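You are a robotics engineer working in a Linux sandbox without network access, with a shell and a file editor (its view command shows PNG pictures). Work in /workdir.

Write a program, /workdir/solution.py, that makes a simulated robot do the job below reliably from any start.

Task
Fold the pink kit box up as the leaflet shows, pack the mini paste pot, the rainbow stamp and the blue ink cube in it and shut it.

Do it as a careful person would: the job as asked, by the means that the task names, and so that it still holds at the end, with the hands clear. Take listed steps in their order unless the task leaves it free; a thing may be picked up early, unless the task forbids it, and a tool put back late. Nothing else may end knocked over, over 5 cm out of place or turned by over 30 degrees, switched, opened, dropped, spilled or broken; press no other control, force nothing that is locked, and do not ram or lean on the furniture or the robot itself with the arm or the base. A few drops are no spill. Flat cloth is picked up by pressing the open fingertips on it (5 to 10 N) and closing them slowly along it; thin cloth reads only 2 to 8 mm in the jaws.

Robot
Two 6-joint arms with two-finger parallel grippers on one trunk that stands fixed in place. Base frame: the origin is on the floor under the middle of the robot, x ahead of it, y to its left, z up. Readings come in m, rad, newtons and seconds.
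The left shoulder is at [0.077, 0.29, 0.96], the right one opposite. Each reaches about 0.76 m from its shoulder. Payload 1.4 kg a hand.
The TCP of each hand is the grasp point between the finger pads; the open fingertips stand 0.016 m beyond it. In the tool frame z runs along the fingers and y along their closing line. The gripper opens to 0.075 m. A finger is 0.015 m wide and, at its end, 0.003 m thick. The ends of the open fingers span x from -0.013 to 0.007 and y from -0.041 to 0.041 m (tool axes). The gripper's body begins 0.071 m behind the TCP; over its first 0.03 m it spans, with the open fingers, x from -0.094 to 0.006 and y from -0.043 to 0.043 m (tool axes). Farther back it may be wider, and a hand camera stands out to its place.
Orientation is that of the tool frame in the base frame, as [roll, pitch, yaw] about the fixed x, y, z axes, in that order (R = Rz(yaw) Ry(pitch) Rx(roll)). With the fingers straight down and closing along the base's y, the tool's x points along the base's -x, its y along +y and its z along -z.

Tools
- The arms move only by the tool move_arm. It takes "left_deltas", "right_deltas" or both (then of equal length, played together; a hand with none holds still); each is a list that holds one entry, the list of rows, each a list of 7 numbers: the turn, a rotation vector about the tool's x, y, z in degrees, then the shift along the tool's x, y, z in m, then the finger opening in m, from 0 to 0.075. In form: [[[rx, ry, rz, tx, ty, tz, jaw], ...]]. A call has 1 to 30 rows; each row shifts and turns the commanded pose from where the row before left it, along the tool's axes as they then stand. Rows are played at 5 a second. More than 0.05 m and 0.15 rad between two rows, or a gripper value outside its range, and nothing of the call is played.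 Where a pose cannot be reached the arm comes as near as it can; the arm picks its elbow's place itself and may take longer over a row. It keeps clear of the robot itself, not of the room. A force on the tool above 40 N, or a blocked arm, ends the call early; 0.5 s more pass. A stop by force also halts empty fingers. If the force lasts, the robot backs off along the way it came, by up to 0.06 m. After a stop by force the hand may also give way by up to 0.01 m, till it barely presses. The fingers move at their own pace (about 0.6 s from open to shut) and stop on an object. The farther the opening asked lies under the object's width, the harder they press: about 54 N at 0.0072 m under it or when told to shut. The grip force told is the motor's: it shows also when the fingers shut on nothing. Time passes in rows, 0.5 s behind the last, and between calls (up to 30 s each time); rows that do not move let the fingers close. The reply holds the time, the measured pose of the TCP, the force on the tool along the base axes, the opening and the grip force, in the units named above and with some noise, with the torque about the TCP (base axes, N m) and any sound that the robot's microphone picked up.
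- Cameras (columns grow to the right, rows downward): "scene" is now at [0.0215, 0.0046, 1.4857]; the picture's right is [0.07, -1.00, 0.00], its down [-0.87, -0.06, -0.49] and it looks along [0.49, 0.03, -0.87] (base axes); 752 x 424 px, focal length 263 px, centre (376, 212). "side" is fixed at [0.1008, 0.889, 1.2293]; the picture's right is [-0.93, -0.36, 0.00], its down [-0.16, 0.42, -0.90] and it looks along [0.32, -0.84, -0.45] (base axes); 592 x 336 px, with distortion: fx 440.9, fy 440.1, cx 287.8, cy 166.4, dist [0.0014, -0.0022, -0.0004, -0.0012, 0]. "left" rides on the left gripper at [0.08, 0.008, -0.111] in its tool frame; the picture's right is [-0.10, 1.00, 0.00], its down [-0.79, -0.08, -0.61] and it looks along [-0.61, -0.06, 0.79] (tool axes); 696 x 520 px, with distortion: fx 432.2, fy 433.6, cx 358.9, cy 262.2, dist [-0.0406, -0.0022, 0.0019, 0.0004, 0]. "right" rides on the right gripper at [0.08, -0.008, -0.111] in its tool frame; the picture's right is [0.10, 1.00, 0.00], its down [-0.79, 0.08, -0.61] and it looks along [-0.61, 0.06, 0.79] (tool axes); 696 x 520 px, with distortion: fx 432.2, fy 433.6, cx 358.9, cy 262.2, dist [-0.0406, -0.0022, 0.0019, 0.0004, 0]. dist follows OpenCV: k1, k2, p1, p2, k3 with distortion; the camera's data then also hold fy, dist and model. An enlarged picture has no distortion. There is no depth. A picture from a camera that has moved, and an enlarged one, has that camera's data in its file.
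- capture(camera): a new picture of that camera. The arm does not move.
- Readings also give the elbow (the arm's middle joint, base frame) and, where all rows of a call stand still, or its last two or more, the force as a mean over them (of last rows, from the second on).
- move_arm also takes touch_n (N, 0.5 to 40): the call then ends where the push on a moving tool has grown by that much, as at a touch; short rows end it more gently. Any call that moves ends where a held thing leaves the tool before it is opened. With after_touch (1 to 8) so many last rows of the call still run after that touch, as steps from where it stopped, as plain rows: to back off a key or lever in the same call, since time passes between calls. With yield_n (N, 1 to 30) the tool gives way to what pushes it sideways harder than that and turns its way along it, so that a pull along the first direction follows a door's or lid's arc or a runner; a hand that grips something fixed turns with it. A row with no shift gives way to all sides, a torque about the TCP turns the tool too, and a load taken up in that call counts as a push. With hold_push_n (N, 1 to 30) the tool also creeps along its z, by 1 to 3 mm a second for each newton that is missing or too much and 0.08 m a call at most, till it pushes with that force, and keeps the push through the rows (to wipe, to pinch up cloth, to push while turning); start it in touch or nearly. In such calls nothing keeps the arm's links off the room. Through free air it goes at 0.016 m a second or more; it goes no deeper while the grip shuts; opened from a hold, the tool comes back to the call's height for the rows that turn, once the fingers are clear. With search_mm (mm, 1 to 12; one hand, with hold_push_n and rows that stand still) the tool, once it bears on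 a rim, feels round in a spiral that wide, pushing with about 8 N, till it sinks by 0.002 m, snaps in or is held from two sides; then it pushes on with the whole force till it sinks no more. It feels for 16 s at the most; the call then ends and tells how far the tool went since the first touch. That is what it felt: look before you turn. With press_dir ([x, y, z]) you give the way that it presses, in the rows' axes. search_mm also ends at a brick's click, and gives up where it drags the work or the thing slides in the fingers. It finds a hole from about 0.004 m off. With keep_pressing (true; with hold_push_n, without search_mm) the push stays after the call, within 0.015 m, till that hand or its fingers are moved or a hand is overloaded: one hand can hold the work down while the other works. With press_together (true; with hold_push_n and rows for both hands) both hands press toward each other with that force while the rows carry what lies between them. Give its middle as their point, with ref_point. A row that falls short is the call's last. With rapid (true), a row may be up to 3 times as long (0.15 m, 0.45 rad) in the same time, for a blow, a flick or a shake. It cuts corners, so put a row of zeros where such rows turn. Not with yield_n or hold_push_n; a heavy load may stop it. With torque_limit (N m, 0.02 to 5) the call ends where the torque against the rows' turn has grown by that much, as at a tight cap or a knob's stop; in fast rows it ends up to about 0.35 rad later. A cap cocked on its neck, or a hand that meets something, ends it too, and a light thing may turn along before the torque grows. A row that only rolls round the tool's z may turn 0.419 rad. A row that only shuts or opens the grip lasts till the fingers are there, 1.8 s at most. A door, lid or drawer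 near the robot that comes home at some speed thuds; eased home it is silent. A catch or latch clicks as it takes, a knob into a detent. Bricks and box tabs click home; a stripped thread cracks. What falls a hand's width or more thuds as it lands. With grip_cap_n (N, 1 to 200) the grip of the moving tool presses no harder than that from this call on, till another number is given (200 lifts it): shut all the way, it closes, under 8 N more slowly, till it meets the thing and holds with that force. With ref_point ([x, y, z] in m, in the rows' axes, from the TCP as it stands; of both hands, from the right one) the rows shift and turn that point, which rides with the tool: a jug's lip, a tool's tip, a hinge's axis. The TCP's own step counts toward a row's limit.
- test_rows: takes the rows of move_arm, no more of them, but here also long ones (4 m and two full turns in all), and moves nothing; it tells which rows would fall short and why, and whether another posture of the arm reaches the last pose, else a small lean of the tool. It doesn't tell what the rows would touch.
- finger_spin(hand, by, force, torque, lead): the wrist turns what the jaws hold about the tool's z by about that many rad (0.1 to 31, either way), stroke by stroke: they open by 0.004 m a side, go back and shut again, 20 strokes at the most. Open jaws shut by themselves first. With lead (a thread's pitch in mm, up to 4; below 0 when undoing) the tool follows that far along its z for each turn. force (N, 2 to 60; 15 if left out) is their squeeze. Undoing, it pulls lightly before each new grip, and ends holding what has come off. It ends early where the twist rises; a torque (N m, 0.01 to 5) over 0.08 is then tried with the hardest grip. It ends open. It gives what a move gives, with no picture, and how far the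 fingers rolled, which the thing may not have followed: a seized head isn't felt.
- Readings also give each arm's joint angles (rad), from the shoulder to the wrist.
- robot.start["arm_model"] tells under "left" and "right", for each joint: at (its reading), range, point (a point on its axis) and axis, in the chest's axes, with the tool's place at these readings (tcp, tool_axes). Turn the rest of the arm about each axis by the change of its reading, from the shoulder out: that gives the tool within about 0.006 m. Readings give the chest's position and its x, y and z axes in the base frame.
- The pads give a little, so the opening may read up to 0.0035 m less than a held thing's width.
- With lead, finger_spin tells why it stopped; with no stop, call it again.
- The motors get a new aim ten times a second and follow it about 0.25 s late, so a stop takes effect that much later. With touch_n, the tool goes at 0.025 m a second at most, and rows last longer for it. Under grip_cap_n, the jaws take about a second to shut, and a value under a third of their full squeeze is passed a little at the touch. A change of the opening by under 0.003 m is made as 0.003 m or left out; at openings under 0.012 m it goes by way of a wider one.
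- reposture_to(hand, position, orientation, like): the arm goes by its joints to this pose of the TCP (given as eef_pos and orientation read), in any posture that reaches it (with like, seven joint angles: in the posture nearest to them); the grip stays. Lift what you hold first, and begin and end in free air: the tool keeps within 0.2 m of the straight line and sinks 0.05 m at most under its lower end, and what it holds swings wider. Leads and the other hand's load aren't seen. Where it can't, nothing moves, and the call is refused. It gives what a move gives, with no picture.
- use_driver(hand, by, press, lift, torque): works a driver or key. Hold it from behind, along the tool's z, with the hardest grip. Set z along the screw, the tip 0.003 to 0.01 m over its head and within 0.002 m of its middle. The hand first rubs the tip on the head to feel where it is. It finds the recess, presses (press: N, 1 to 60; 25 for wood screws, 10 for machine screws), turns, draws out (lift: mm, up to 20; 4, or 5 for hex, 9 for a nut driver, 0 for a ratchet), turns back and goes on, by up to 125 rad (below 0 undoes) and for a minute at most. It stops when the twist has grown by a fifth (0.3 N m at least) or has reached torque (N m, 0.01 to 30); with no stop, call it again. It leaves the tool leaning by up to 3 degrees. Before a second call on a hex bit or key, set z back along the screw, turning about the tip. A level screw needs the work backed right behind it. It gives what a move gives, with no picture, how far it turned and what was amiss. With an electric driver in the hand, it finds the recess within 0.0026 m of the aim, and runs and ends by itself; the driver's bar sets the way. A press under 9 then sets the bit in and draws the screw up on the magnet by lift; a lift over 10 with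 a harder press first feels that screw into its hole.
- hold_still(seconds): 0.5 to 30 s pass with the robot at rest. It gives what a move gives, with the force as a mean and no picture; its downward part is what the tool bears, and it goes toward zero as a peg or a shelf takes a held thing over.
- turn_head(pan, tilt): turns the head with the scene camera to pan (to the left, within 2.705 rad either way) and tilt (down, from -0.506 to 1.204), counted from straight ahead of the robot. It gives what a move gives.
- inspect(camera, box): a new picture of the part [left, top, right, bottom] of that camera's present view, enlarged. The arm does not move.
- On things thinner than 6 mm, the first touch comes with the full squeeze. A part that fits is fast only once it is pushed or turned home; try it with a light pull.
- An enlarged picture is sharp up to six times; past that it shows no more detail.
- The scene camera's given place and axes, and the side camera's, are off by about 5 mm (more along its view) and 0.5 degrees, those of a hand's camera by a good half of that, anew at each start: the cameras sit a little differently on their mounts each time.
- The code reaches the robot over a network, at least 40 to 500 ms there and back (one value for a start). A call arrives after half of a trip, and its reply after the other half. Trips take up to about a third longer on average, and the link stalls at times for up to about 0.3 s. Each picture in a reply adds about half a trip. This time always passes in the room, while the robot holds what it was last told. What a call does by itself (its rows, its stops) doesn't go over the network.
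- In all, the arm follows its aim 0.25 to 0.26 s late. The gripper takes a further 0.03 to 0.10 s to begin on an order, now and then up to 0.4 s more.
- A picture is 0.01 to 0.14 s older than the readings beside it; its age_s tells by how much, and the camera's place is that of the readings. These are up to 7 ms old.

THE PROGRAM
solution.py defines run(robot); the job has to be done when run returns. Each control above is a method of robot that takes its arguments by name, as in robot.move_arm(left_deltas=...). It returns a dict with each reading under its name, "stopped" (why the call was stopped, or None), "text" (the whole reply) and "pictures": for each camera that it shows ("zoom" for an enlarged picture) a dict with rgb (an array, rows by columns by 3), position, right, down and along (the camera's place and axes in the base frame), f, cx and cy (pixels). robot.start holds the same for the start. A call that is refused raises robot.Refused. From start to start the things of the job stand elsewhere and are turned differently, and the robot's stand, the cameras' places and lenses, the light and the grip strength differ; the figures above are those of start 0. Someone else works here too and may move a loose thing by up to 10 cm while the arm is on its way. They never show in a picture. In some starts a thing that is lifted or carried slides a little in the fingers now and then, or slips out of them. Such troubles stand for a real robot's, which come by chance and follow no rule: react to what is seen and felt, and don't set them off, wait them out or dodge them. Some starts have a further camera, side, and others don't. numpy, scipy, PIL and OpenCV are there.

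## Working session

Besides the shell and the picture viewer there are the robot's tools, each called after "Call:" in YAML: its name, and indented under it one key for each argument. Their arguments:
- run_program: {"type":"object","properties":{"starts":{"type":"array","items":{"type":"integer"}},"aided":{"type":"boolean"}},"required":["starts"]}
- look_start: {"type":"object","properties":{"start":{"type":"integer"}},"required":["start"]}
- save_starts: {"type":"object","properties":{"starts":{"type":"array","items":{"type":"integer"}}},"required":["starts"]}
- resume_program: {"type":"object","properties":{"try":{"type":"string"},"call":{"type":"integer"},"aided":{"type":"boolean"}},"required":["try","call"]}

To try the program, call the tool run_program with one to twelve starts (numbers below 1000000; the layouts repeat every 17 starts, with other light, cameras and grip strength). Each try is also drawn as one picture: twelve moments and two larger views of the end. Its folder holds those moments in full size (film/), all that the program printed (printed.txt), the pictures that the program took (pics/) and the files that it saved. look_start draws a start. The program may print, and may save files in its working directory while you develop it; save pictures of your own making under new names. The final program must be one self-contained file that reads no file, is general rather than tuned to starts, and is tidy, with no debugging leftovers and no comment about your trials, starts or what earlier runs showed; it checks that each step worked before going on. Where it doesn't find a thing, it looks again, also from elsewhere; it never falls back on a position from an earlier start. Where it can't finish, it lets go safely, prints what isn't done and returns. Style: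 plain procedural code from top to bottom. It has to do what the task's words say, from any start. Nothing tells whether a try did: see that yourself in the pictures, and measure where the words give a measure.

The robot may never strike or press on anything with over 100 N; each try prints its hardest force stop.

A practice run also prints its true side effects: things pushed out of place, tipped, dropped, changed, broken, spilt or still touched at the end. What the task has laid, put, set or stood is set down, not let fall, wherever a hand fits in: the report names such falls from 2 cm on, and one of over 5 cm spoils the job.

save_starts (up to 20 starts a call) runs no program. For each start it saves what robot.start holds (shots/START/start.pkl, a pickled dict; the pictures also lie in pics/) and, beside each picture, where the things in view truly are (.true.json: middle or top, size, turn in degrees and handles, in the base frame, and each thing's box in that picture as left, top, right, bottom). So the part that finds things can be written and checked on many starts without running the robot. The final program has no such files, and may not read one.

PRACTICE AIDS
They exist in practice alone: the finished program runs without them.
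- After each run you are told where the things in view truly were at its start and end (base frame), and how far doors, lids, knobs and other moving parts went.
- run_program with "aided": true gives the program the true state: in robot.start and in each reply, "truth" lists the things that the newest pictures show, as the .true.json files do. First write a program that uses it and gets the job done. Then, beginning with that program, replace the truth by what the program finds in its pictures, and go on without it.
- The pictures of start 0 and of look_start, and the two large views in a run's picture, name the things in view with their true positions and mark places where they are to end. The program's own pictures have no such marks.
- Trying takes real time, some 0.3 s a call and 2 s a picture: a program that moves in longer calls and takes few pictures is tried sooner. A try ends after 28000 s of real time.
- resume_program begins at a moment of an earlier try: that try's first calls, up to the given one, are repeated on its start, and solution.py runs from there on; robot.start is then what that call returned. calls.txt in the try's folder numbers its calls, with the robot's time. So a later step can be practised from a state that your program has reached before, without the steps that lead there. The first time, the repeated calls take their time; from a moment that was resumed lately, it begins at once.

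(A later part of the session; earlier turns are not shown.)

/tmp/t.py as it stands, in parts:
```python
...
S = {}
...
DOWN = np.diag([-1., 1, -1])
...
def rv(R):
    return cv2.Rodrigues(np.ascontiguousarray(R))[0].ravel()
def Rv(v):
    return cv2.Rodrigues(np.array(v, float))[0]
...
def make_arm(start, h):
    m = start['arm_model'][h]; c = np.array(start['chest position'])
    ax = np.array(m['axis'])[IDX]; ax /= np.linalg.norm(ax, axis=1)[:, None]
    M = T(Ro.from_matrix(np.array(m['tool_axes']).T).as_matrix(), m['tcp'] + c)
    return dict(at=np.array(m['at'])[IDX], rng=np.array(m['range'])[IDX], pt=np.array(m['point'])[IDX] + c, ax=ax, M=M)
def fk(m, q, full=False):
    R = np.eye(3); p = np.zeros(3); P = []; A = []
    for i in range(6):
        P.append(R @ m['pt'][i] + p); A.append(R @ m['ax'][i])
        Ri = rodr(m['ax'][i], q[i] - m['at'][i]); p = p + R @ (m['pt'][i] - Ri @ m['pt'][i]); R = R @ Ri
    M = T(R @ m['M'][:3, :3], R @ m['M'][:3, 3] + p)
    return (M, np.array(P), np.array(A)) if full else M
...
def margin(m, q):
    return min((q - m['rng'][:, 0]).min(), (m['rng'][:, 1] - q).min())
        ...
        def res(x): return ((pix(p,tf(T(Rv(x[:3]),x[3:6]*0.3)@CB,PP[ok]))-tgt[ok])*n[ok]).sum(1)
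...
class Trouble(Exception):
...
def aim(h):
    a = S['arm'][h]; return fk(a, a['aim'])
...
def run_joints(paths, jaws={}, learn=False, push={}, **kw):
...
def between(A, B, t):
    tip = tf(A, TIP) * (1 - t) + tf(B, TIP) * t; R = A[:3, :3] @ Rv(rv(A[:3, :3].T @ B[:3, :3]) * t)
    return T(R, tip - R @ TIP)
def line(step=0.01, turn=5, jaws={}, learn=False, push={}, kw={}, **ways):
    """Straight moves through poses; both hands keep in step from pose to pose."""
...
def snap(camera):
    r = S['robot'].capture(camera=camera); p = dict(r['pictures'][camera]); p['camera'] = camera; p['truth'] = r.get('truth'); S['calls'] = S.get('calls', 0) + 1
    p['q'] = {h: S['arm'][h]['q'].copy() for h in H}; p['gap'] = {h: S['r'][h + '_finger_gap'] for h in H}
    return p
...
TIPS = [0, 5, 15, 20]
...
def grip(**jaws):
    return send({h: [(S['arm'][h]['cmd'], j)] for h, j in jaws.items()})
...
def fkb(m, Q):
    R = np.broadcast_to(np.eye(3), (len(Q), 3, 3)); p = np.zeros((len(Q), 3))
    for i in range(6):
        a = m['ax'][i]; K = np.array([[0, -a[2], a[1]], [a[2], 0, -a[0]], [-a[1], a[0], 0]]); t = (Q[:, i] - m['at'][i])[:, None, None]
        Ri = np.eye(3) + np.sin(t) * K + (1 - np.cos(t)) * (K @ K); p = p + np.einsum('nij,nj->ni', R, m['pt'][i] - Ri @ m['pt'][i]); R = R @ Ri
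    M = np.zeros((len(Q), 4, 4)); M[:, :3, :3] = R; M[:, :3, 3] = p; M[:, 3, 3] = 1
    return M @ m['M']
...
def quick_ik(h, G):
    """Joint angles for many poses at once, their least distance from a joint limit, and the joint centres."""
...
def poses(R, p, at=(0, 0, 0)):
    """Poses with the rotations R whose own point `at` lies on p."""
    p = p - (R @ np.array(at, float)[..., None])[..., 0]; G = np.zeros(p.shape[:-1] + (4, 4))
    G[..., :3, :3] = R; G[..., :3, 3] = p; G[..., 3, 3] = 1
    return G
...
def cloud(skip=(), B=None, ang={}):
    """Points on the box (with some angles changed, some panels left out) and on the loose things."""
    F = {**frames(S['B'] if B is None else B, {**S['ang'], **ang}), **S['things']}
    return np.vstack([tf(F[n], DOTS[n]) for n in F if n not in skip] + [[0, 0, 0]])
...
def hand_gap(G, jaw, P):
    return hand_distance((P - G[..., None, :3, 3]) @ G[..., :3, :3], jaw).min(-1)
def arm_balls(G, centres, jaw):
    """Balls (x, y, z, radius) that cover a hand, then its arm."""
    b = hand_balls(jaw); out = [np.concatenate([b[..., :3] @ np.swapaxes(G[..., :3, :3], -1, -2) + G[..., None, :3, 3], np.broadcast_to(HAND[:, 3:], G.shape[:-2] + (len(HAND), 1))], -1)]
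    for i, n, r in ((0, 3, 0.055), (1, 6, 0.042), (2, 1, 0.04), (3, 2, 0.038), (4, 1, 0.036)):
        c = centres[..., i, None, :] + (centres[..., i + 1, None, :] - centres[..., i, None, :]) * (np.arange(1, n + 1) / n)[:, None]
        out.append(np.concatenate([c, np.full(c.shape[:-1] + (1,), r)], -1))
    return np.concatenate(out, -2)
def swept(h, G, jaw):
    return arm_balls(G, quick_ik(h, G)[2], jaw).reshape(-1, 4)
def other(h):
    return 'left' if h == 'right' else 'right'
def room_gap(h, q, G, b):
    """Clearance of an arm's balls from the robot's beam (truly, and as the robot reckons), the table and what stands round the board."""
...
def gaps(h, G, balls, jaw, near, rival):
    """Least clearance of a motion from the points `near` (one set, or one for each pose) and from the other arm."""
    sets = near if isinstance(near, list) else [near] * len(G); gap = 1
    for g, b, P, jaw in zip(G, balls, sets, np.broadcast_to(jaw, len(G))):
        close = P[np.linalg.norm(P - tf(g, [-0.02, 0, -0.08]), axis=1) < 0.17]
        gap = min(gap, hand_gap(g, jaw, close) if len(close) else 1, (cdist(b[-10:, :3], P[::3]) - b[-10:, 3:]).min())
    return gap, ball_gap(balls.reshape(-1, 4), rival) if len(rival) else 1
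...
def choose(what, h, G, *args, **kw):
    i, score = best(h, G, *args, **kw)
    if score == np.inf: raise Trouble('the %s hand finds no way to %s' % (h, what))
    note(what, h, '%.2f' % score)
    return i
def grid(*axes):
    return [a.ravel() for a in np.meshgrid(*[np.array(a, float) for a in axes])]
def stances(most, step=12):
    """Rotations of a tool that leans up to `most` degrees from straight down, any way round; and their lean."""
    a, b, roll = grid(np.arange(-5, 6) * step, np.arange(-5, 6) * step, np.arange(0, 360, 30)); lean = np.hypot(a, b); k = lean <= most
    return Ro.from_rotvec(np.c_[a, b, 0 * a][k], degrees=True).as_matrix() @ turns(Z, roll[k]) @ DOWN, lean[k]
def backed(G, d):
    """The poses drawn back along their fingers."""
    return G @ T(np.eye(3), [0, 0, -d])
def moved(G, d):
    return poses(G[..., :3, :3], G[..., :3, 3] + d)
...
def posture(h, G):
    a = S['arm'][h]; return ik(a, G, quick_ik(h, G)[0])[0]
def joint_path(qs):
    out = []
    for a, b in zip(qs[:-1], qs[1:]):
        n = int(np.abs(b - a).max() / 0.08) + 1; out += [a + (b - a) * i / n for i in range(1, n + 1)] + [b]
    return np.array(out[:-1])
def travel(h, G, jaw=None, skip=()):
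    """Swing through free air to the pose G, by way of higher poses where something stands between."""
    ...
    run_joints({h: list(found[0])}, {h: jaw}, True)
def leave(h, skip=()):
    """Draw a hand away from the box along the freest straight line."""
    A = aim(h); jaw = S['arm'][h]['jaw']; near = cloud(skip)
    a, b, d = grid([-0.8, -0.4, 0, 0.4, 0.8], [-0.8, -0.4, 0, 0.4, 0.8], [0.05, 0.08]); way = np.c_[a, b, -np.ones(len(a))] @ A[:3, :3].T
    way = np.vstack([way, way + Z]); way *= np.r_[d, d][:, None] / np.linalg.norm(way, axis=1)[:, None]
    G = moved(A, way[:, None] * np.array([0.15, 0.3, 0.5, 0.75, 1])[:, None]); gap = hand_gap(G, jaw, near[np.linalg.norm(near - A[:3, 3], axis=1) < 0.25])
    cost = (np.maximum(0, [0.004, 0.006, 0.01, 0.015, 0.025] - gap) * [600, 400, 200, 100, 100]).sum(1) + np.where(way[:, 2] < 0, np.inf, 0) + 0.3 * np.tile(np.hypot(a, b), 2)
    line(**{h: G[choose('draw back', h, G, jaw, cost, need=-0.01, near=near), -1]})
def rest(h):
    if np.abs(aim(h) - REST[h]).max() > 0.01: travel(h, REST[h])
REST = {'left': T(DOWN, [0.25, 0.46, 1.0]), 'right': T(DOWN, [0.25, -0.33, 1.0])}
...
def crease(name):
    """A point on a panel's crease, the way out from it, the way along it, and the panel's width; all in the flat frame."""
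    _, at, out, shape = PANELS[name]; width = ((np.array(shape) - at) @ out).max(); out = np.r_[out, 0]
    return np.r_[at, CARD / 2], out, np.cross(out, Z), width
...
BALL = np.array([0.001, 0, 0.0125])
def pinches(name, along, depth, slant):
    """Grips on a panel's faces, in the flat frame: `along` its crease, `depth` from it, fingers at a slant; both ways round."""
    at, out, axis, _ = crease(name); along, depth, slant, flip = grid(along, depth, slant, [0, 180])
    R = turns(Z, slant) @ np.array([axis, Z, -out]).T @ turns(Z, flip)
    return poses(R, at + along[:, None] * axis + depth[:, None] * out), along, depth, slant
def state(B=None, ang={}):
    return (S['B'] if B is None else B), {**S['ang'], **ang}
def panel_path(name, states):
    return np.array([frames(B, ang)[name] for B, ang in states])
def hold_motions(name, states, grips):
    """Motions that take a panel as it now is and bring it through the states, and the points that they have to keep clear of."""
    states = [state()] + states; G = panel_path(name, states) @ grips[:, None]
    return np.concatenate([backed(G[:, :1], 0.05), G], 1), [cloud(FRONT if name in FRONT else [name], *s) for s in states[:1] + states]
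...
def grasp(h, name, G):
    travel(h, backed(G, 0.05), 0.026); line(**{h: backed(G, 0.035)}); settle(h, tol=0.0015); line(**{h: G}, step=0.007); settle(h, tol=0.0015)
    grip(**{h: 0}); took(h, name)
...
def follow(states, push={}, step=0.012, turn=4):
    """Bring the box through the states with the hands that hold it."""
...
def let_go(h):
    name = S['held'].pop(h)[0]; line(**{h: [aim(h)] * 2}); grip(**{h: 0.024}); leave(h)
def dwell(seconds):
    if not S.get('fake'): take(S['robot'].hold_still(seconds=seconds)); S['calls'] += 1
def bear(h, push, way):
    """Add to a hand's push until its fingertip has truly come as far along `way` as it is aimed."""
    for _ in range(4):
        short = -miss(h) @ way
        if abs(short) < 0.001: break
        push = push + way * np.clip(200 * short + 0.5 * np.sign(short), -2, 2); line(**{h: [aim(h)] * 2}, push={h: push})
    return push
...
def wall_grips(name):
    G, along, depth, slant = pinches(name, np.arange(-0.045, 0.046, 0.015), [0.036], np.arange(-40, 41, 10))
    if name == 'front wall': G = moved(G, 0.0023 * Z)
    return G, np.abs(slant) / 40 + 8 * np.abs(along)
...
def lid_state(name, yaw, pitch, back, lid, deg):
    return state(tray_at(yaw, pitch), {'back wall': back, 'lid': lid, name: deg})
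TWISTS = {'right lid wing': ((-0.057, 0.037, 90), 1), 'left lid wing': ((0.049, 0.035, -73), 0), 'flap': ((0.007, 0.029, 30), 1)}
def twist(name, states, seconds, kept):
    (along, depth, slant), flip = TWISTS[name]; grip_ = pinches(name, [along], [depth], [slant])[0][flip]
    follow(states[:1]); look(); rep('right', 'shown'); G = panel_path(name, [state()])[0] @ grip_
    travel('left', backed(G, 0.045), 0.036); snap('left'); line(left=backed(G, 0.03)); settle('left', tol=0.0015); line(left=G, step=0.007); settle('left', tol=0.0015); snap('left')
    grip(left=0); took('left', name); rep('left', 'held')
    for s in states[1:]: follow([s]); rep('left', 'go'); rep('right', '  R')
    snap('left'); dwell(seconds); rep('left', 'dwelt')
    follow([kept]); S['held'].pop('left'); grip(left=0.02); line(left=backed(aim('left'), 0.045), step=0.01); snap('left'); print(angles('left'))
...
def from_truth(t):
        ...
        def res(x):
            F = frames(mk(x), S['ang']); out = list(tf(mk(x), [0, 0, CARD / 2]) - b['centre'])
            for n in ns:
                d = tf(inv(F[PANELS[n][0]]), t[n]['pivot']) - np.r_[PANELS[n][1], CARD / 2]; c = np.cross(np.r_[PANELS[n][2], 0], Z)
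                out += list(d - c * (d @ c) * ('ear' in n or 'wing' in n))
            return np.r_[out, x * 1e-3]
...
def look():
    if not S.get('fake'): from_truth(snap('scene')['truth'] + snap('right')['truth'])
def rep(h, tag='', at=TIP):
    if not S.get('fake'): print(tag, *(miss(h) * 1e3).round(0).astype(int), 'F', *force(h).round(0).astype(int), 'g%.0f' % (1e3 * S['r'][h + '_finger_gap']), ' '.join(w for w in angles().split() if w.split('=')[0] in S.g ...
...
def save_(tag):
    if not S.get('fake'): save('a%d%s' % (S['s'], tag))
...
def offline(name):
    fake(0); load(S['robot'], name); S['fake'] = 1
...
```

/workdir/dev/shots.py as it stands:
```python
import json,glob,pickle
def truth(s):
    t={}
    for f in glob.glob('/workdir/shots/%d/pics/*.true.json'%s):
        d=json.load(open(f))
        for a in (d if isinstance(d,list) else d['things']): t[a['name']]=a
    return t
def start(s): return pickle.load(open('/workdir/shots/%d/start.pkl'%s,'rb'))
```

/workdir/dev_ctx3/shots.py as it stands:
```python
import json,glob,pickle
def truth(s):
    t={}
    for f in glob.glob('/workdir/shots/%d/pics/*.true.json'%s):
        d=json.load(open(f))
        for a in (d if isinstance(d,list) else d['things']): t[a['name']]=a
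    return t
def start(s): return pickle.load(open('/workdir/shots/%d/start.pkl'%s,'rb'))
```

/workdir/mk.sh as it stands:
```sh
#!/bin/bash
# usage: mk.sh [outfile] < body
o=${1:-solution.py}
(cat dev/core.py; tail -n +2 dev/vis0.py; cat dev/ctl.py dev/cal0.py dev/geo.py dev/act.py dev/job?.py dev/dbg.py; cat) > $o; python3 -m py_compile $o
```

View /tmp/a.png

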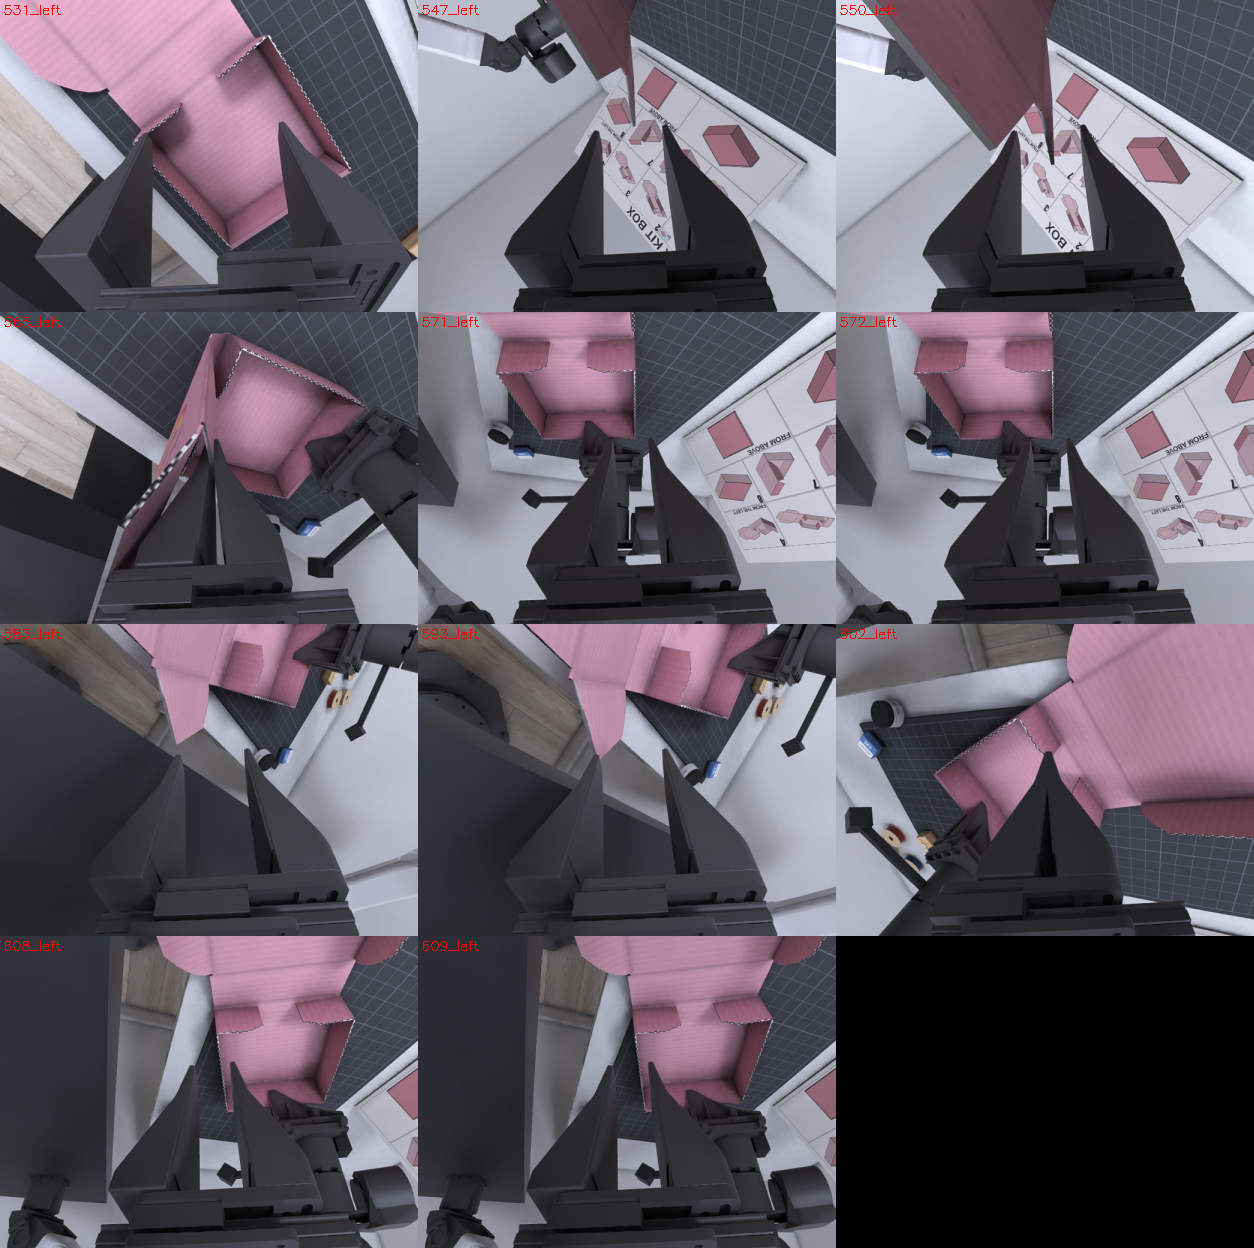

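```bash
cd /workdir; python3 - <<'E'
s=open('/workdir/dev/dbg.py').read()
s=s.replace("from_truth(snap('scene')['truth'] + snap('right')['truth'])","from_truth(sum([snap(c)['truth'] for c in ('scene', 'left', 'side') if c in S['robot'].start['pictures']], []))")
open('/workdir/dev/dbg.py','w').write(s)
s=open('/workdir/dev/job4.py').read()
s=s.replace("follow(states[:1]); look(); rep('right', 'shown'); G = panel_path(name, [state()])[0] @ grip_\n    travel('left', backed(G, 0.045), 0.036); snap('left');",
"follow(states[:1]); look(); rep('right', 'shown'); G = panel_path(name, [state()])[0] @ grip_\n    travel('left', backed(G, 0.06), 0.04); look(); G = panel_path(name, [state()])[0] @ grip_;")
s=s.replace("rep('left', 'go'); rep('right', '  R')","rep('left', 'go')")
open('/workdir/dev/job4.py','w').write(s)
E
cat > /tmp/body.txt <<'E'
def body():
    S['ang'].update({'back wall':20,'lid':6,'flap':-5,'right lid wing':86}); n='left lid wing'; w=S['ang'][n]; rest('left')
    twist(n,[lid_state(n,27,35,22,7,w),lid_state(n,25,0,48,14,60),lid_state(n,25,0,53,14,152)],30,lid_state(n,25,0,32,10,88))
    S['ang'].update({'back wall':20,'lid':6}); rest('left'); look(); print(S['ang']); save_('w3'); n='flap'
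    twist(n,[lid_state(n,25,35,22,7,S['ang'][n]),lid_state(n,15,0,30,8,70),lid_state(n,5,0,25,6,115)],2,lid_state(n,5,0,22,6,60))
    rest('left'); look(); print(S['ang']); save_('w4')
E
(cat /tmp/body.txt; echo "offline('a5w2'); angles=lambda *a:''; snap=lambda *a:0; body(); print(S['rows'])") | ./mk.sh /tmp/t.py; python3 /tmp/t.py | cut -c1-80;  (cat /tmp/body.txt; echo "def run(robot):
    load(robot, 'a5w2'); S['show'] = 'fw llidw rlidw bw lid lidflap'; guard(body)") | ./mk.sh
```

```text
Traceback (most recent call last):
  File "/tmp/t.py", line 1037, in <module>
    offline('a5w2'); angles=lambda *a:''; snap=lambda *a:0; body(); print(S['rows'])
                                                            ~~~~^^
  File "/tmp/t.py", line 1033, in body
    twist(n,[lid_state(n,27,35,22,7,w),lid_state(n,25,0,48,14,60),lid_state(n,25,0,53,14,152)],30,lid_state(n,25,0,32,10,88))
    ~~~~~^^^^^^^^^^^^^^^^^^^^^^^^^^^^^^^^^^^^^^^^^^^^^^^^^^^^^^^^^^^^^^^^^^^^^^^^^^^^^^^^^^^^^^^^^^^^^^^^^^^^^^^^^^^^^^^^^^^^
  File "/tmp/t.py", line 959, in twist
    travel('left', backed(G, 0.06), 0.04); look(); G = panel_path(name, [state()])[0] @ grip_; line(left=backed(G, 0.03)); settle('left', tol=0.0015); line(left=G, step=0.007); settle('left', tol=0.0015); snap('left')
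    ~~~~~~^^^^^^^^^^^^^^^^^^^^^^^^^^^^^^^
  File "/tmp/t.py", line 559, in travel
    if found[0] is None: raise Trouble('the %s hand finds no free way' % h)
                         ^^^^^^^^^^^^^^^^^^^^^^^^^^^^^^^^^^^^^^^^^^^^^^^^^^
Trouble: the left hand finds no free way
```

```bash
cd /workdir; sed -i "s/backed(G, 0.06), 0.04)/backed(G, 0.042), 0.04)/" dev/job4.py; sed -i "s/lid_state(n,27,35,22,7,w)/lid_state(n,22,38,22,7,w)/" /tmp/body.txt
(cat /tmp/body.txt; echo "offline('a5w2'); angles=lambda *a:''; snap=lambda *a:0; body(); print(S['rows'])") | ./mk.sh /tmp/t.py; python3 /tmp/t.py 2>&1| cut -c1-150 | tail -5;  (cat /tmp/body.txt; echo "def run(robot):
    load(robot, 'a5w2'); S['show'] = 'fw llidw rlidw bw lid lidflap'; guard(body)") | ./mk.sh
```

```text
    ~~~~~~^^^^^^^^^^^^^^^^^^^^^^^^^^^^^^^^
  File "/tmp/t.py", line 559, in travel
    if found[0] is None: raise Trouble('the %s hand finds no free way' % h)
                         ^^^^^^^^^^^^^^^^^^^^^^^^^^^^^^^^^^^^^^^^^^^^^^^^^^
Trouble: the left hand finds no free way
```

```bash
cd /workdir; ./mk.sh /tmp/t.py <<'E'
offline('a5w2'); S['ang'].update({'back wall':20,'lid':6,'flap':-5,'right lid wing':86}); n='left lid wing'; rest('left')
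(along, depth, slant), flip = TWISTS[n]; g=pinches(n, [along], [depth], [slant])[0][flip]
for yaw in (10,20,30):
  for pi in (15,25,35):
    st=lid_state(n,yaw,pi,22,7,21); G=panel_path(n,[st])[0]@g; G=np.array([backed(G,.045),G]); q,room,c=quick_ik('left',G)
    print(yaw,pi,np.degrees(q).round(),room.round(2),(room_gap('left',q,G,arm_balls(G,c,.04))*1e3).round(),[round(1e3*hand_gap(M,.04,cloud((),*st))) for M in G],G[1,:3,3].round(2))
E
python3 /tmp/t.py | tr '\n' ' ' | sed 's/\] \([123]0 [123]5\)/]\n\1/g'
```

```text
10 15 [[  -6.  -61.  152.   67.   53. -141.]  [  13.  -60.  161.   47.   62. -122.]] [-0.41 -0.07] [77. 52.] [26, 20] [0.24 0.22 0.92]
10 25 [[  34.  -51.  137.   63.   80. -108.]  [  38.  -47.  145.   51.   82. -105.]] [0.17 0.22] [95. 99.] [26, 20] [0.24 0.19 0.96]
10 35 [[ 53. -33. 118.  71.  94. -95.]  [ 52. -31. 127.  60.  94. -96.]] [0.3  0.38] [114. 115.] [26, 20] [0.25 0.15 1.  ]
20 15 [[ 64. -73. 154.  59. 101. -74.]  [ 57. -66. 163.  43.  97. -79.]] [0.26 0.22] [64. 41.] [26, 20] [0.21 0.19 0.92]
20 25 [[ 67. -47. 136.  62. 103. -72.]  [ 62. -43. 144.  49. 101. -76.]] [0.45 0.55] [100.  90.] [26, 20] [0.22 0.16 0.96]
20 35 [[ 68. -26. 115.  72. 104. -72.]  [ 64. -24. 123.  61. 103. -75.]] [0.28 0.47] [119. 120.] [26, 20] [0.23 0.13 1.  ]
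30 15 [[ 98. -49. 150.  57. 125. -33.]  [ 85. -46. 158.  38. 119. -47.]] [0.44 0.3 ] [59. 33.] [26, 20] [0.18 0.16 0.92]
30 25 [[ 84. -33. 130.  63. 115. -46.]  [ 77. -31. 138.  49. 112. -53.]] [0.44 0.65] [113.  82.] [26, 20] [0.2  0.13 0.96]
30 35 [[ 76. -16. 108.  74. 109. -53.]  [ 72. -15. 117.  63. 108. -57.]] [0.24 0.43] [126. 126.] [26, 20] [0.21 0.1  1.  ] 
```

```bash
cd /workdir; python3 - <<'E'
s=open('/workdir/dev/act.py').read()
a=s.index('def joint_path'); b=s.index('def leave(')
s=s[:a]+'''def joint_path(qs, step=0.08):
    out = []
    for a, b in zip(qs[:-1], qs[1:]):
        n = int(np.abs(b - a).max() / step) + 1; out += [a + (b - a) * i / n for i in range(1, n + 1)] + [b]
    return np.array(out[:-1])
def travel(h, G, jaw=None):
    """Swing through free air to the pose G, by way of other postures where something stands between."""
    a = S['arm'][h]; jaw = a['jaw'] if jaw is None else jaw; near = cloud(); rival = swept(other(h), aim(other(h)), S['arm'][other(h)]['jaw'])
    def clearance(Q):
        P = fkb(a, Q); balls = arm_balls(P, quick_ik(h, P)[2], jaw)
        fixed = min(room_gap(h, Q, P, balls).min(), balls[:, TIPS, 2].min() - S['board'][2, 3] - 0.004)
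        if fixed < -0.01: return fixed
        gap, apart = gaps(h, P, balls, jaw, near, rival)
        return min(fixed + max(0, fixed - 0.003), gap, apart / 2 - 0.007)
    def about(q):
        M = fk(a, q); R = M[:3, :3]
        C = [moved(poses(turn, M[:3, 3]), dz * Z - back * R[:, 2]) for dz in (0, 0.05, 0.11, 0.18) for back in (0, 0.05) for turn in (R, R @ Rv(rv(R.T @ DOWN) / 2))]
        Q = np.vstack([quick_ik(h, np.array(C[2:] + [REST[h]]))[0], q + np.random.default_rng(0).normal(size=(50, 6)) * [0.35, 0.3, 0.3, 0.3, 0.3, 0.4]])
        return [v for v in Q if margin(a, v) > 0.07 and 0.2 < v[4] < 2.9 and clearance(v[None]) > 0.02][:24]
    nodes = [a['aim'], posture(h, G)]; ends = [clearance(q[None]) for q in nodes]; known = {}
    def price(i, j):
        if (i, j) not in known:
            gap = clearance(joint_path([nodes[i], nodes[j]], 0.04)); own = min([1] + [ends[k] - 0.001 for k in (i, j) if k < 2])
            known[i, j] = 200 * max(0, min(0.02, own) - gap) if gap > max(min(0.003, own), -0.005) else np.inf
        return known[i, j]
    way = [0, 1]; score = price(0, 1)
    if score > 0:
        nodes += about(nodes[0]); n = len(nodes); nodes += about(nodes[1]); far = cdist(*[np.array(nodes) * [2, 2, 2, 1, 1, 0.5]] * 2, 'chebyshev') + 0.1; score += far[0, 1]
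        ways = [[0, i, 1] for i in range(2, len(nodes))] + [[0, i, j, 1] for i in range(2, n) for j in range(n, len(nodes))]
        for w in sorted(ways, key=lambda w: far[w[:-1], w[1:]].sum()):
            total = far[w[:-1], w[1:]].sum()
            for i, j in [(w[0], w[1]), (w[-2], w[-1]), (w[1], w[2])][:len(w) - 1]:
                if total < score: total += price(i, j)
            if total < score: way, score = w, total
    if score == np.inf: raise Trouble('the %s hand finds no free way' % h)
    if jaw < a['jaw'] - 0.003: grip(**{h: jaw})
    run_joints({h: list(joint_path([nodes[i] for i in way]))}, {h: jaw}, True)
'''+s[b:]
open('/workdir/dev/act.py','w').write(s)
E
sed -i "s/lid_state(n,22,38,22,7,w)/lid_state(n,25,27,22,7,w)/; s/lid_state(n,25,35,22,7,S/lid_state(n,25,30,22,7,S/" /tmp/body.txt
(cat /tmp/body.txt; echo "offline('a5w2'); angles=lambda *a:''; snap=lambda *a:0; body(); print(S['rows'])") | ./mk.sh /tmp/t.py; time python3 /tmp/t.py 2>&1| cut -c1-150 | tail -5;  (cat /tmp/body.txt; echo "def run(robot):
    load(robot, 'a5w2'); S['show'] = 'fw llidw rlidw bw lid lidflap'; guard(body)") | ./mk.sh; python3 -c "
import sys; sys.path.insert(0,'dev')
import shots,core,numpy as np
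print(core.make_arm(shots.start(5),'left')['rng'])"
```

```text
{'floor': 0.0, 'front wall': 89.5, 'wall top': 87.4, 'inner wall': 91.8, 'back wall': 20, 'lid': 6, 'flap': -5, 'left side': 91.3, 'left front ear': 8

{'floor': 0.0, 'front wall': 89.5, 'wall top': 87.4, 'inner wall': 91.8, 'back wall': 22, 'lid': 6, 'flap': 60, 'left side': 91.3, 'left front ear': 8
233
[[-2.5831  3.0194]
 [-1.5359  2.0595]
 [ 0.0349  3.0543]
 [-1.5359  1.5359]
 [ 0.0349  3.1067]
 [-2.0595  2.0595]]
real	0m1.041s
user	0m1.168s
sys	0m0.066s
```

Call:
resume_program:
  try: "047_start5"
  call: 511
  aided: true

```text
start 5: the program ran to its end; ended at 1090 s after 67 calls; force stops 0; side effects: kit box front is still touched; kit box inner is still touched; picture: runs/048_start5/film.png
truly, at the start (base frame, m): pink kit box middle [0.432, 0.108, 0.739], turned 0.0 degrees; mini paste pot middle [0.266, -0.178, 0.749], turned -130.0 degrees; pink kit box inside top [0.432, 0.11, 0.74], turned 0.0 degrees; rainbow stamp middle [0.534, -0.234, 0.749], turned 17.0 degrees; blue ink cube middle [0.327, -0.089, 0.748], turned 0.0 degrees; pink kit box left side middle [0.325, 0.108, 0.739], turned to -0.0 degrees (shut 90.0, open 0.0); pink kit box left back ear middle [0.324, 0.218, 0.739], turned to 0.0 degrees (shut 90.0, open 0.0); pink kit box left front ear middle [0.325, -0.004, 0.739], turned to -0.0 degrees (shut 90.0, open 0.0); black project board middle [0.437, 0.12, 0.734], turned -90.0 degrees; pink kit box back wall middle [0.431, 0.219, 0.739], turned to -0.0 degrees (shut 90.0, open 0.0); pink kit box front wall middle [0.432, -0.002, 0.739], turned to -0.0 degrees (shut 90.0, open 0.0); pink kit box inner wall middle [0.432, -0.059, 0.739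], turned to -0.0 degrees (shut 90.0, open 0.0); pink kit box left lid wing middle [0.332, 0.329, 0.739], turned to 0.0 degrees (shut 90.0, open 0.0); pink kit box wall top middle [0.432, -0.031, 0.739], turned to -0.0 degrees (shut 90.0, open 0.0); pink kit box right side middle [0.539, 0.109, 0.739], turned to -0.0 degrees (shut 90.0, open 0.0); pink kit box lid middle [0.431, 0.326, 0.739], turned to 0.0 degrees (shut 90.0, open 0.0)
truly, at the end (base frame, m): pink kit box middle [0.38, 0.03, 0.74], turned 5.0 degrees; mini paste pot middle [0.266, -0.178, 0.749], turned -130.0 degrees; pink kit box inside top [0.379, 0.031, 0.741], turned 5.0 degrees; rainbow stamp middle [0.534, -0.234, 0.749], turned 17.0 degrees; blue ink cube middle [0.315, -0.257, 0.748], turned 29.0 degrees; pink kit box inner wall middle [0.387, -0.05, 0.766], turned to 92.5 degrees (shut 90.0, open 0.0); pink kit box front wall middle [0.387, -0.055, 0.765], turned to 89.5 degrees (shut 90.0, open 0.0); pink kit box wall top middle [0.387, -0.052, 0.791], turned to 88.0 degrees (shut 90.0, open 0.0); pink kit box left side middle [0.3, 0.023, 0.766], turned to 91.3 degrees (shut 90.0, open 0.0); pink kit box right side middle [0.461, 0.037, 0.765], turned to 89.1 degrees (shut 90.0, open 0.0); pink kit box left back ear middle [0.32, 0.105, 0.765], turned to 93.8 degrees (shut 90.0, open 0.0); pink kit box right back ear middle [0.426, 0.115, 0.766], turned to 93.6 degrees (shut 90.0, open 0.0); black project board middle [0.437, 0.12, 0.734], turned -90.0 degrees; pink kit box back wall middle [0.37, 0.138, 0.75], turned to 21.6 degrees (shut 90.0, open 0.0); pink kit box lid flap middle [0.355, 0.306, 0.856], turned to 60.7 degrees (shut 90.0, open 0.0); pink kit box lid middle [0.362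, 0.234, 0.797], turned to 5.5 degrees (shut 90.0, open 0.0)
truly, parts that move: pink kit box left side turns from 90 (shut) to 0 (open) degrees: -0 at the start, -0 to 91.3 on the way, 91.3 at the end; pink kit box left back ear turns from 90 (shut) to 0 (open) degrees: 0 at the start, 0 to 93.8 on the way, 93.8 at the end; pink kit box left front ear turns from 90 (shut) to 0 (open) degrees: -0 at the start, -0 to 89.8 on the way, 89.6 at the end; pink kit box back wall turns from 90 (shut) to 0 (open) degrees: -0 at the start, -0 to 27.9 on the way, 21.6 at the end; pink kit box front wall turns from 90 (shut) to 0 (open) degrees: -0 at the start, -0 to 90.3 on the way, 89.5 at the end; pink kit box inner wall turns from 90 (shut) to 0 (open) degrees: -0 at the start, -0 to 92.6 on the way, 92.5 at the end; pink kit box left lid wing turns from 90 (shut) to 0 (open) degrees: 0 at the start, 0 to 151.7 on the way, 88.1 at the end; pink kit box wall top turns from 90 (shut) to 0 (open) degrees: -0 at the start, -0 to 88.6 on the way, 88 at the end
shown 2 -1 -1 F 0 0 1 g6 bw=22 fw=90 lid=5 lidflap=-8
held 0 0 0 F -8 2 8 g1 fw=90 llidw=20 lid=8 lidflap=-8
go 2 1 -1 F -2 0 5 g1 fw=90 llidw=60 lid=15 lidflap=-8
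go 2 1 -1 F 0 0 0 g1 fw=90 llidw=152 lid=15 lidflap=-18 rlidw=86
dwelt 1 2 -2 F -1 -1 -2 g1 fw=90 llidw=152 lid=16 lidflap=-18 rlidw=86
fw=90 iw=92 lbe=94 lfe=90 llidw=88 ls=91 lid=6 lidflap=-8 rfe=90 rs=89 wt=88 | box [0.38, 0.029, 0.739] 25.0 t0
{'floor': 0.0, 'front wall': 89.5, 'wall top': 88.2, 'inner wall': 92.4, 'back wall': 24.3, 'lid': 6.1, 'flap': -8.1, 'left side': 91.3, 'left front ear': 89.6, 'left back ear': 93.8, 'left lid wing': 88, 'right side': 89.1, 'right front ear': 89.6, 'right back ear': 93.6, 'right lid wing': 86}
saved a5w3 at call 546
shown 2 -1 -2 F 0 0 1 g6 bw=24 fw=90 lid=6 lidflap=-8
held 0 0 0 F -5 3 6 g1 fw=90 llidw=88 lid=6 lidflap=-8 rlidw=86
go 2 -1 0 F 0 0 0 g1 bw=28 fw=90 llidw=88 lid=10 lidflap=69 rlidw=86
go 2 -2 0 F 0 0 0 g1 bw=23 fw=90 llidw=88 lid=8 lidflap=114 rlidw=86
dwelt 2 -2 0 F 0 0 0 g1 bw=23 fw=90 llidw=88 lid=8 lidflap=114 rlidw=86
fw=90 iw=92 llidw=88 ls=91 lid=6 lidflap=61 rbe=94 rlidw=86 rs=89 wt=88 | box [0.38, 0.03, 0.74] 5.0 t0
{'floor': 0.0, 'front wall': 89.5, 'wall top': 88.0, 'inner wall': 92.5, 'back wall': 21.6, 'lid': 5.5, 'flap': 60.7, 'left side': 91.3, 'left front ear': 89.6, 'left back ear': 93.8, 'left lid wing': 88.1, 'right side': 89.1, 'right front ear': 89.6, 'right back ear': 93.6, 'right lid wing': 86}
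saved a5w4 at call 578
```

```bash
cd /workdir
cat >> dev/job4.py <<'E'
def pokes(name, states, depth, alongs, skip):
    """Motions in which shut fingers, at a steady lean, stay against a panel's outer face `depth` from its crease; their cost, and the way they push."""
    at, out, axis, _ = crease(name); F = panel_path(name, states); n = F[:, :3, 2]; R, lean = stances(61)
    s, k = grid(alongs, range(len(R))); k = k.astype(int); R, lean = R[k], lean[k]
    P = np.einsum('sij,nj->nsi', F[:, :3, :3], at + depth * out + s[:, None] * axis) + F[:, :3, 3]
    facing = np.einsum('ni,si->ns', R[:, :, 2], n); off = 0.0043 + 0.03 * np.maximum(0, 0.3 - facing)
    G = poses(R[:, None], P - off[..., None] * n, BALL)
    cost = lean / 60 + 8 * np.abs(s) + 3 * np.maximum(0, 0.7 - facing[:, -1]) + 6 * np.maximum(0, -0.1 - facing[:, 0]) + 2 * np.abs(R[:, :, 0] @ S['B'][:3, 1])
    return G, cost, n
def shut():
    at = lambda back, lid, flap=S['ang']['flap']: state(ang={'back wall': back, 'lid': lid, 'flap': flap}); b, l = S['ang']['back wall'], S['ang']['lid']
    rise = [at(b + (90 - b) * t, l + (24 - l) * t) for t in np.linspace(0, 1, 7)] + [at(90, t) for t in (30, 36, 42, 48)]
    fall = [at(90, t) for t in (55, 62, 68)]; tuck = [at(90, 68, t) for t in np.linspace(S['ang']['flap'], 104, 4)] + [at(90, 73, 104), at(90, 78.5, 102)]; home = [at(90, t, 92) for t in (83, 87, 90)]
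    states = rise + fall + tuck + home; G, cost, n = pokes('lid', states, 0.135, [-0.02, 0, 0.02], ()); some = [0, 3, 6, 10, 13, len(states) - 1]
    start = backed(moved(G[:, :1], -0.012 * n[0]), 0.05)
    i = choose('shut the lid', 'left', np.concatenate([start, G[:, some]], 1), 0, cost, [cloud()] + [cloud(['lid'], *states[j]) for j in some], 0.001, []); G, start = G[i], start[i, 0]
    grips, cost = wall_grips('left side'); P, near = hold_motions('left side', rise[6::2], grips)
    P = P[choose('hold the tray', 'right', P, 0.012, cost + 20 * (grips[:, 1, 3] + 0.05), near, 0.002, swept('left', G[some[:4]], 0)), 1]
    Q, cost, m = pokes('flap', tuck, 0.026, [-0.02, 0, 0.02], ()); k = len(rise) + len(fall); Q = np.concatenate([backed(moved(Q[:, :1], -0.015 * m[0]), 0.02), Q], 1)
    Q = Q[choose('tuck the flap in', 'right', Q, 0, cost, [cloud((), *tuck[0])] + [cloud(['flap'], *s) for s in tuck], 0.001, swept('left', G[k:k + 6:5], 0))]
    grasp('right', 'left side', P); follow([state()], {'right': -10 * Z})
    travel('left', start, 0); line(left=backed(start, -0.05)); snap('left')
    for a, b in ((0, 4), (4, 7), (7, 9), (9, 11)): line(left=list(G[a:b]), step=0.012, push={'left': n[b - 1]}); rep('left', 'rise'); snap('side')
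    S['ang'] = rise[-1][1]; let_go('right'); line(left=list(G[11:k]), step=0.008, push={'left': 1.5 * n[k]}); rep('left', 'fall'); S['ang'] = fall[-1][1]; save_('half')
    travel('right', Q[0], 0); snap('right'); line(right=list(Q[1:5]), step=1, push={'right': m[:4] * np.linspace(0, 3, 4)[:, None]}); rep('right', 'flap'); F = bear('right', 3 * m[3], m[3]); rep('right', 'borne'); snap('right')
    line(right=list(Q[5:]), left=list(G[k + 4:k + 6]), step=0.004, push={'right': F, 'left': 2 * n[k + 5]}); rep('right', 'in'); rep('left', 'in'); snap('right')
    line(right=Q[0], step=0.006); rep('left', 'off')
    line(left=list(G[k + 6:]), step=0.004, push={'left': -4 * Z}); rep('left', 'home'); line(left=[G[-1]] * 3, push={'left': -12 * Z}); rep('left', 'pressed'); snap('right'); dwell(3)
    line(left=[G[-1]] * 2); line(left=moved(G[-1], 0.03 * Z), step=0.005); rep('left', 'up'); snap('right'); dwell(5); rep('left', 'later')
E
cat > /tmp/body.txt <<'E'
def body():
    rest('left'); let_go('right'); rest('right'); look(); shut()
E
(cat /tmp/body.txt; echo "offline('a5w4'); angles=lambda *a:''; snap=lambda *a:0; body(); print(S['rows'])") | ./mk.sh /tmp/t.py; time python3 /tmp/t.py 2>&1| cut -c1-150 | tail -9;  (cat /tmp/body.txt; echo "def run(robot):
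    load(robot, 'a5w4'); S['show'] = 'llidw rlidw bw lid lidflap'; guard(body)") | ./mk.sh
```

```text
    rest('left'); let_go('right'); rest('right'); look(); shut()
                                                          ~~~~^^
  File "/tmp/t.py", line 992, in shut
    P = P[choose('hold the tray', 'right', P, 0.012, cost + 20 * (grips[:, 1, 3] + 0.05), near, 0.002, swept('left', G[some[:4]], 0)), 1]
          ~~~~~~^^^^^^^^^^^^^^^^^^^^^^^^^^^^^^^^^^^^^^^^^^^^^^^^^^^^^^^^^^^^^^^^^^^^^^^^^^^^^^^^^^^^^^^^^^^^^^^^^^^^^^^^^^^^^^^^^^^^^
  File "/tmp/t.py", line 519, in choose
    if score == np.inf: raise Trouble('the %s hand finds no way to %s' % (h, what))
                        ^^^^^^^^^^^^^^^^^^^^^^^^^^^^^^^^^^^^^^^^^^^^^^^^^^^^^^^^^^^
Trouble: the right hand finds no way to hold the tray
real	0m1.841s
user	0m1.094s
sys	0m0.286s
```

```bash
cd /workdir; (cat /tmp/body.txt; cat <<'E'
offline('a5w4'); angles=lambda *a:''; snap=lambda *a:0
old=choose
def choose(what,h,G,jaw,cost,near,need,rival):
    try: i=old(what,h,G,jaw,cost,near,need,rival); print('  dir',G[i,-1,:3,2].round(2),'x',G[i,-1,:3,0].round(2)); return i
    except Trouble:
        q,room,c=quick_ik(h,G); ok=np.flatnonzero(room.min(1)>.07); res=[]
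        for i in ok[:400]:
            b=arm_balls(G[i],c[i],jaw); g,ap=gaps(h,G[i],b,jaw,near,rival); res.append((round(min(g,ap-.02)*1e3),round(g*1e3),round(ap*1e3),round(1e3*room_gap(h,q[i],G[i],b).min()),G[i,1,:3,2].round(2).tolist(),G[i,1,:3,0].round(2).tolist(),G[i,1,:3,3].round(2).tolist()))
        print(len(ok)); [print(*r) for r in sorted(res)[::-1][:6]]; raise
body()
E
) | ./mk.sh /tmp/t.py; python3 /tmp/t.py 2>&1| cut -c1-150 | grep -v '^  File\|^    '
```

```text
Traceback (most recent call last):
TypeError: choose() missing 1 required positional argument: 'rival'
```

```bash
cd /workdir; cat >> dev/dbg.py <<'E'
def spy2():
    global choose
    old = choose
    def choose(what, h, G, jaw, cost=0, near=None, need=0.004, rival=None):
        try: i = old(what, h, G, jaw, cost, near, need, rival); print('  dir', G[i, -1, :3, 2].round(2), 'x', G[i, -1, :3, 0].round(2)); return i
        except Trouble:
            q, room, c = quick_ik(h, G); ok = np.flatnonzero(room.min(1) > .07); res = []; print('reach', len(ok), 'of', len(G), (room > .07).sum(0))
            if near is None: near = cloud()
            if rival is None: rival = swept(other(h), aim(other(h)), S['arm'][other(h)]['jaw'])
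            for i in ok[:400]:
                b = arm_balls(G[i], c[i], jaw); g, ap = gaps(h, G[i], b, jaw, near, rival); fx = room_gap(h, q[i], G[i], b).min()
                res.append((round(min(g, ap - .02, fx) * 1e3), 'gap', round(g * 1e3), 'apart', round(ap * 1e3), 'fixed', round(1e3 * fx), G[i, -1, :3, 2].round(2).tolist(), G[i, -1, :3, 0].round(2).tolist(), G[i, -1, :3, 3].round(2).tolist()))
            [print(*r) for r in sorted(res)[::-1][:4]]; raise
E
(cat /tmp/body.txt; echo "offline('a5w4'); angles=lambda *a:''; snap=lambda *a:0; spy2(); guard(body)") | ./mk.sh /tmp/t.py; python3 /tmp/t.py 2>&1| cut -c1-150
```

```text
draw back right 0.00
  dir [ 0.    0.01 -1.  ] x [-1.   -0.09 -0.  ]
shut the lid left 2.51
  dir [ 0.18 -0.74 -0.65] x [-0.98 -0.08 -0.18]
reach 45 of 126 [46 49 49 49 49]
-15 gap -15 apart 32 fixed 39 [-0.08, 0.64, -0.76] [0.05, -0.76, -0.65] [0.3, -0.02, 0.78]
-17 gap -17 apart 28 fixed 39 [-0.08, 0.64, -0.76] [0.05, -0.76, -0.65] [0.3, -0.01, 0.78]
-19 gap -19 apart 28 fixed 40 [-0.07, 0.5, -0.86] [0.06, -0.86, -0.5] [0.3, -0.02, 0.78]
-21 gap -21 apart 26 fixed 40 [-0.08, 0.64, -0.76] [0.05, -0.76, -0.65] [0.3, 0.01, 0.78]
TROUBLE the right hand finds no way to hold the tray ['body', 'shut', 'choose', 'choose']
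saved trouble at call 578
```

```bash
cd /workdir; python3 - <<'E'
s=open('/workdir/dev/job4.py').read()
s=s.replace(""" for t in np.linspace(0, 1, 7)] + [at(90, t) for t in (30, 36, 42, 48)]
    fall = [at(90, t) for t in (55, 62, 68)];""",""" for t in np.linspace(0, 1, 7)]
    fall = [at(90, t) for t in (30, 36, 42, 48, 55, 62, 68)];""")
s=s.replace("G, cost, n = pokes('lid', states, 0.135, [-0.02, 0, 0.02], ())","G, cost, n = pokes('lid', states, np.interp(range(len(states)), [6, 13], [0.142, 0.115]), [-0.02, 0, 0.02], ())")
s=s.replace("P = np.einsum('sij,nj->nsi', F[:, :3, :3], at + depth * out + s[:, None] * axis) + F[:, :3, 3]\n    facing","P = np.einsum('sij,nsj->nsi', F[:, :3, :3], at + np.broadcast_to(depth, len(F))[:, None] * out + s[:, None, None] * axis) + F[:, :3, 3]\n    facing")
s=s.replace("grips, cost = wall_grips('left side'); P, near = hold_motions('left side', rise[6::2], grips)","grips, cost = wall_grips('front wall'); P, near = hold_motions('front wall', rise[6:], grips)")
s=s.replace("cost + 20 * (grips[:, 1, 3] + 0.05), near, 0.002, swept('left', G[some[:4]], 0))","cost, near, 0.002, swept('left', G[some[:3]], 0))")
s=s.replace("grasp('right', 'left side', P)","grasp('right', 'front wall', P)")
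s=s.replace("for a, b in ((0, 4), (4, 7), (7, 9), (9, 11)):","for a, b in ((0, 4), (4, 7)):")
s=s.replace("let_go('right'); line(left=list(G[11:k]), step=0.008, push={'left': 1.5 * n[k]}); rep('left', 'fall');","let_go('right'); rest('right')\n    for a, b in ((7, 9), (9, 11), (11, k)): line(left=list(G[a:b]), step=0.008, push={'left': 1.5 * n[b]}); rep('left', 'fall'); snap('side')\n   ")
open('/workdir/dev/job4.py','w').write(s)
E
(cat /tmp/body.txt; echo "offline('a5w4'); angles=lambda *a:''; snap=lambda *a:0; spy2(); guard(body)") | ./mk.sh /tmp/t.py; python3 /tmp/t.py 2>&1| cut -c1-150;  (cat /tmp/body.txt; echo "def run(robot):
    load(robot, 'a5w4'); S['show'] = 'llidw rlidw bw lid lidflap'; guard(body)") | ./mk.sh
```

```text
draw back right 0.00
  dir [ 0.    0.01 -1.  ] x [-1.   -0.09 -0.  ]
shut the lid left 2.23
  dir [ 0.18 -0.74 -0.65] x [-0.98 -0.08 -0.18]
hold the tray right 0.12
  dir [-0.    0.01 -1.  ] x [-1.   -0.09  0.  ]
tuck the flap in right 2.04
  dir [-0.18  0.74 -0.65] x [-0.98 -0.08  0.18]
draw back right 0.55
  dir [-0.    0.01 -1.  ] x [-1.   -0.09  0.  ]
```

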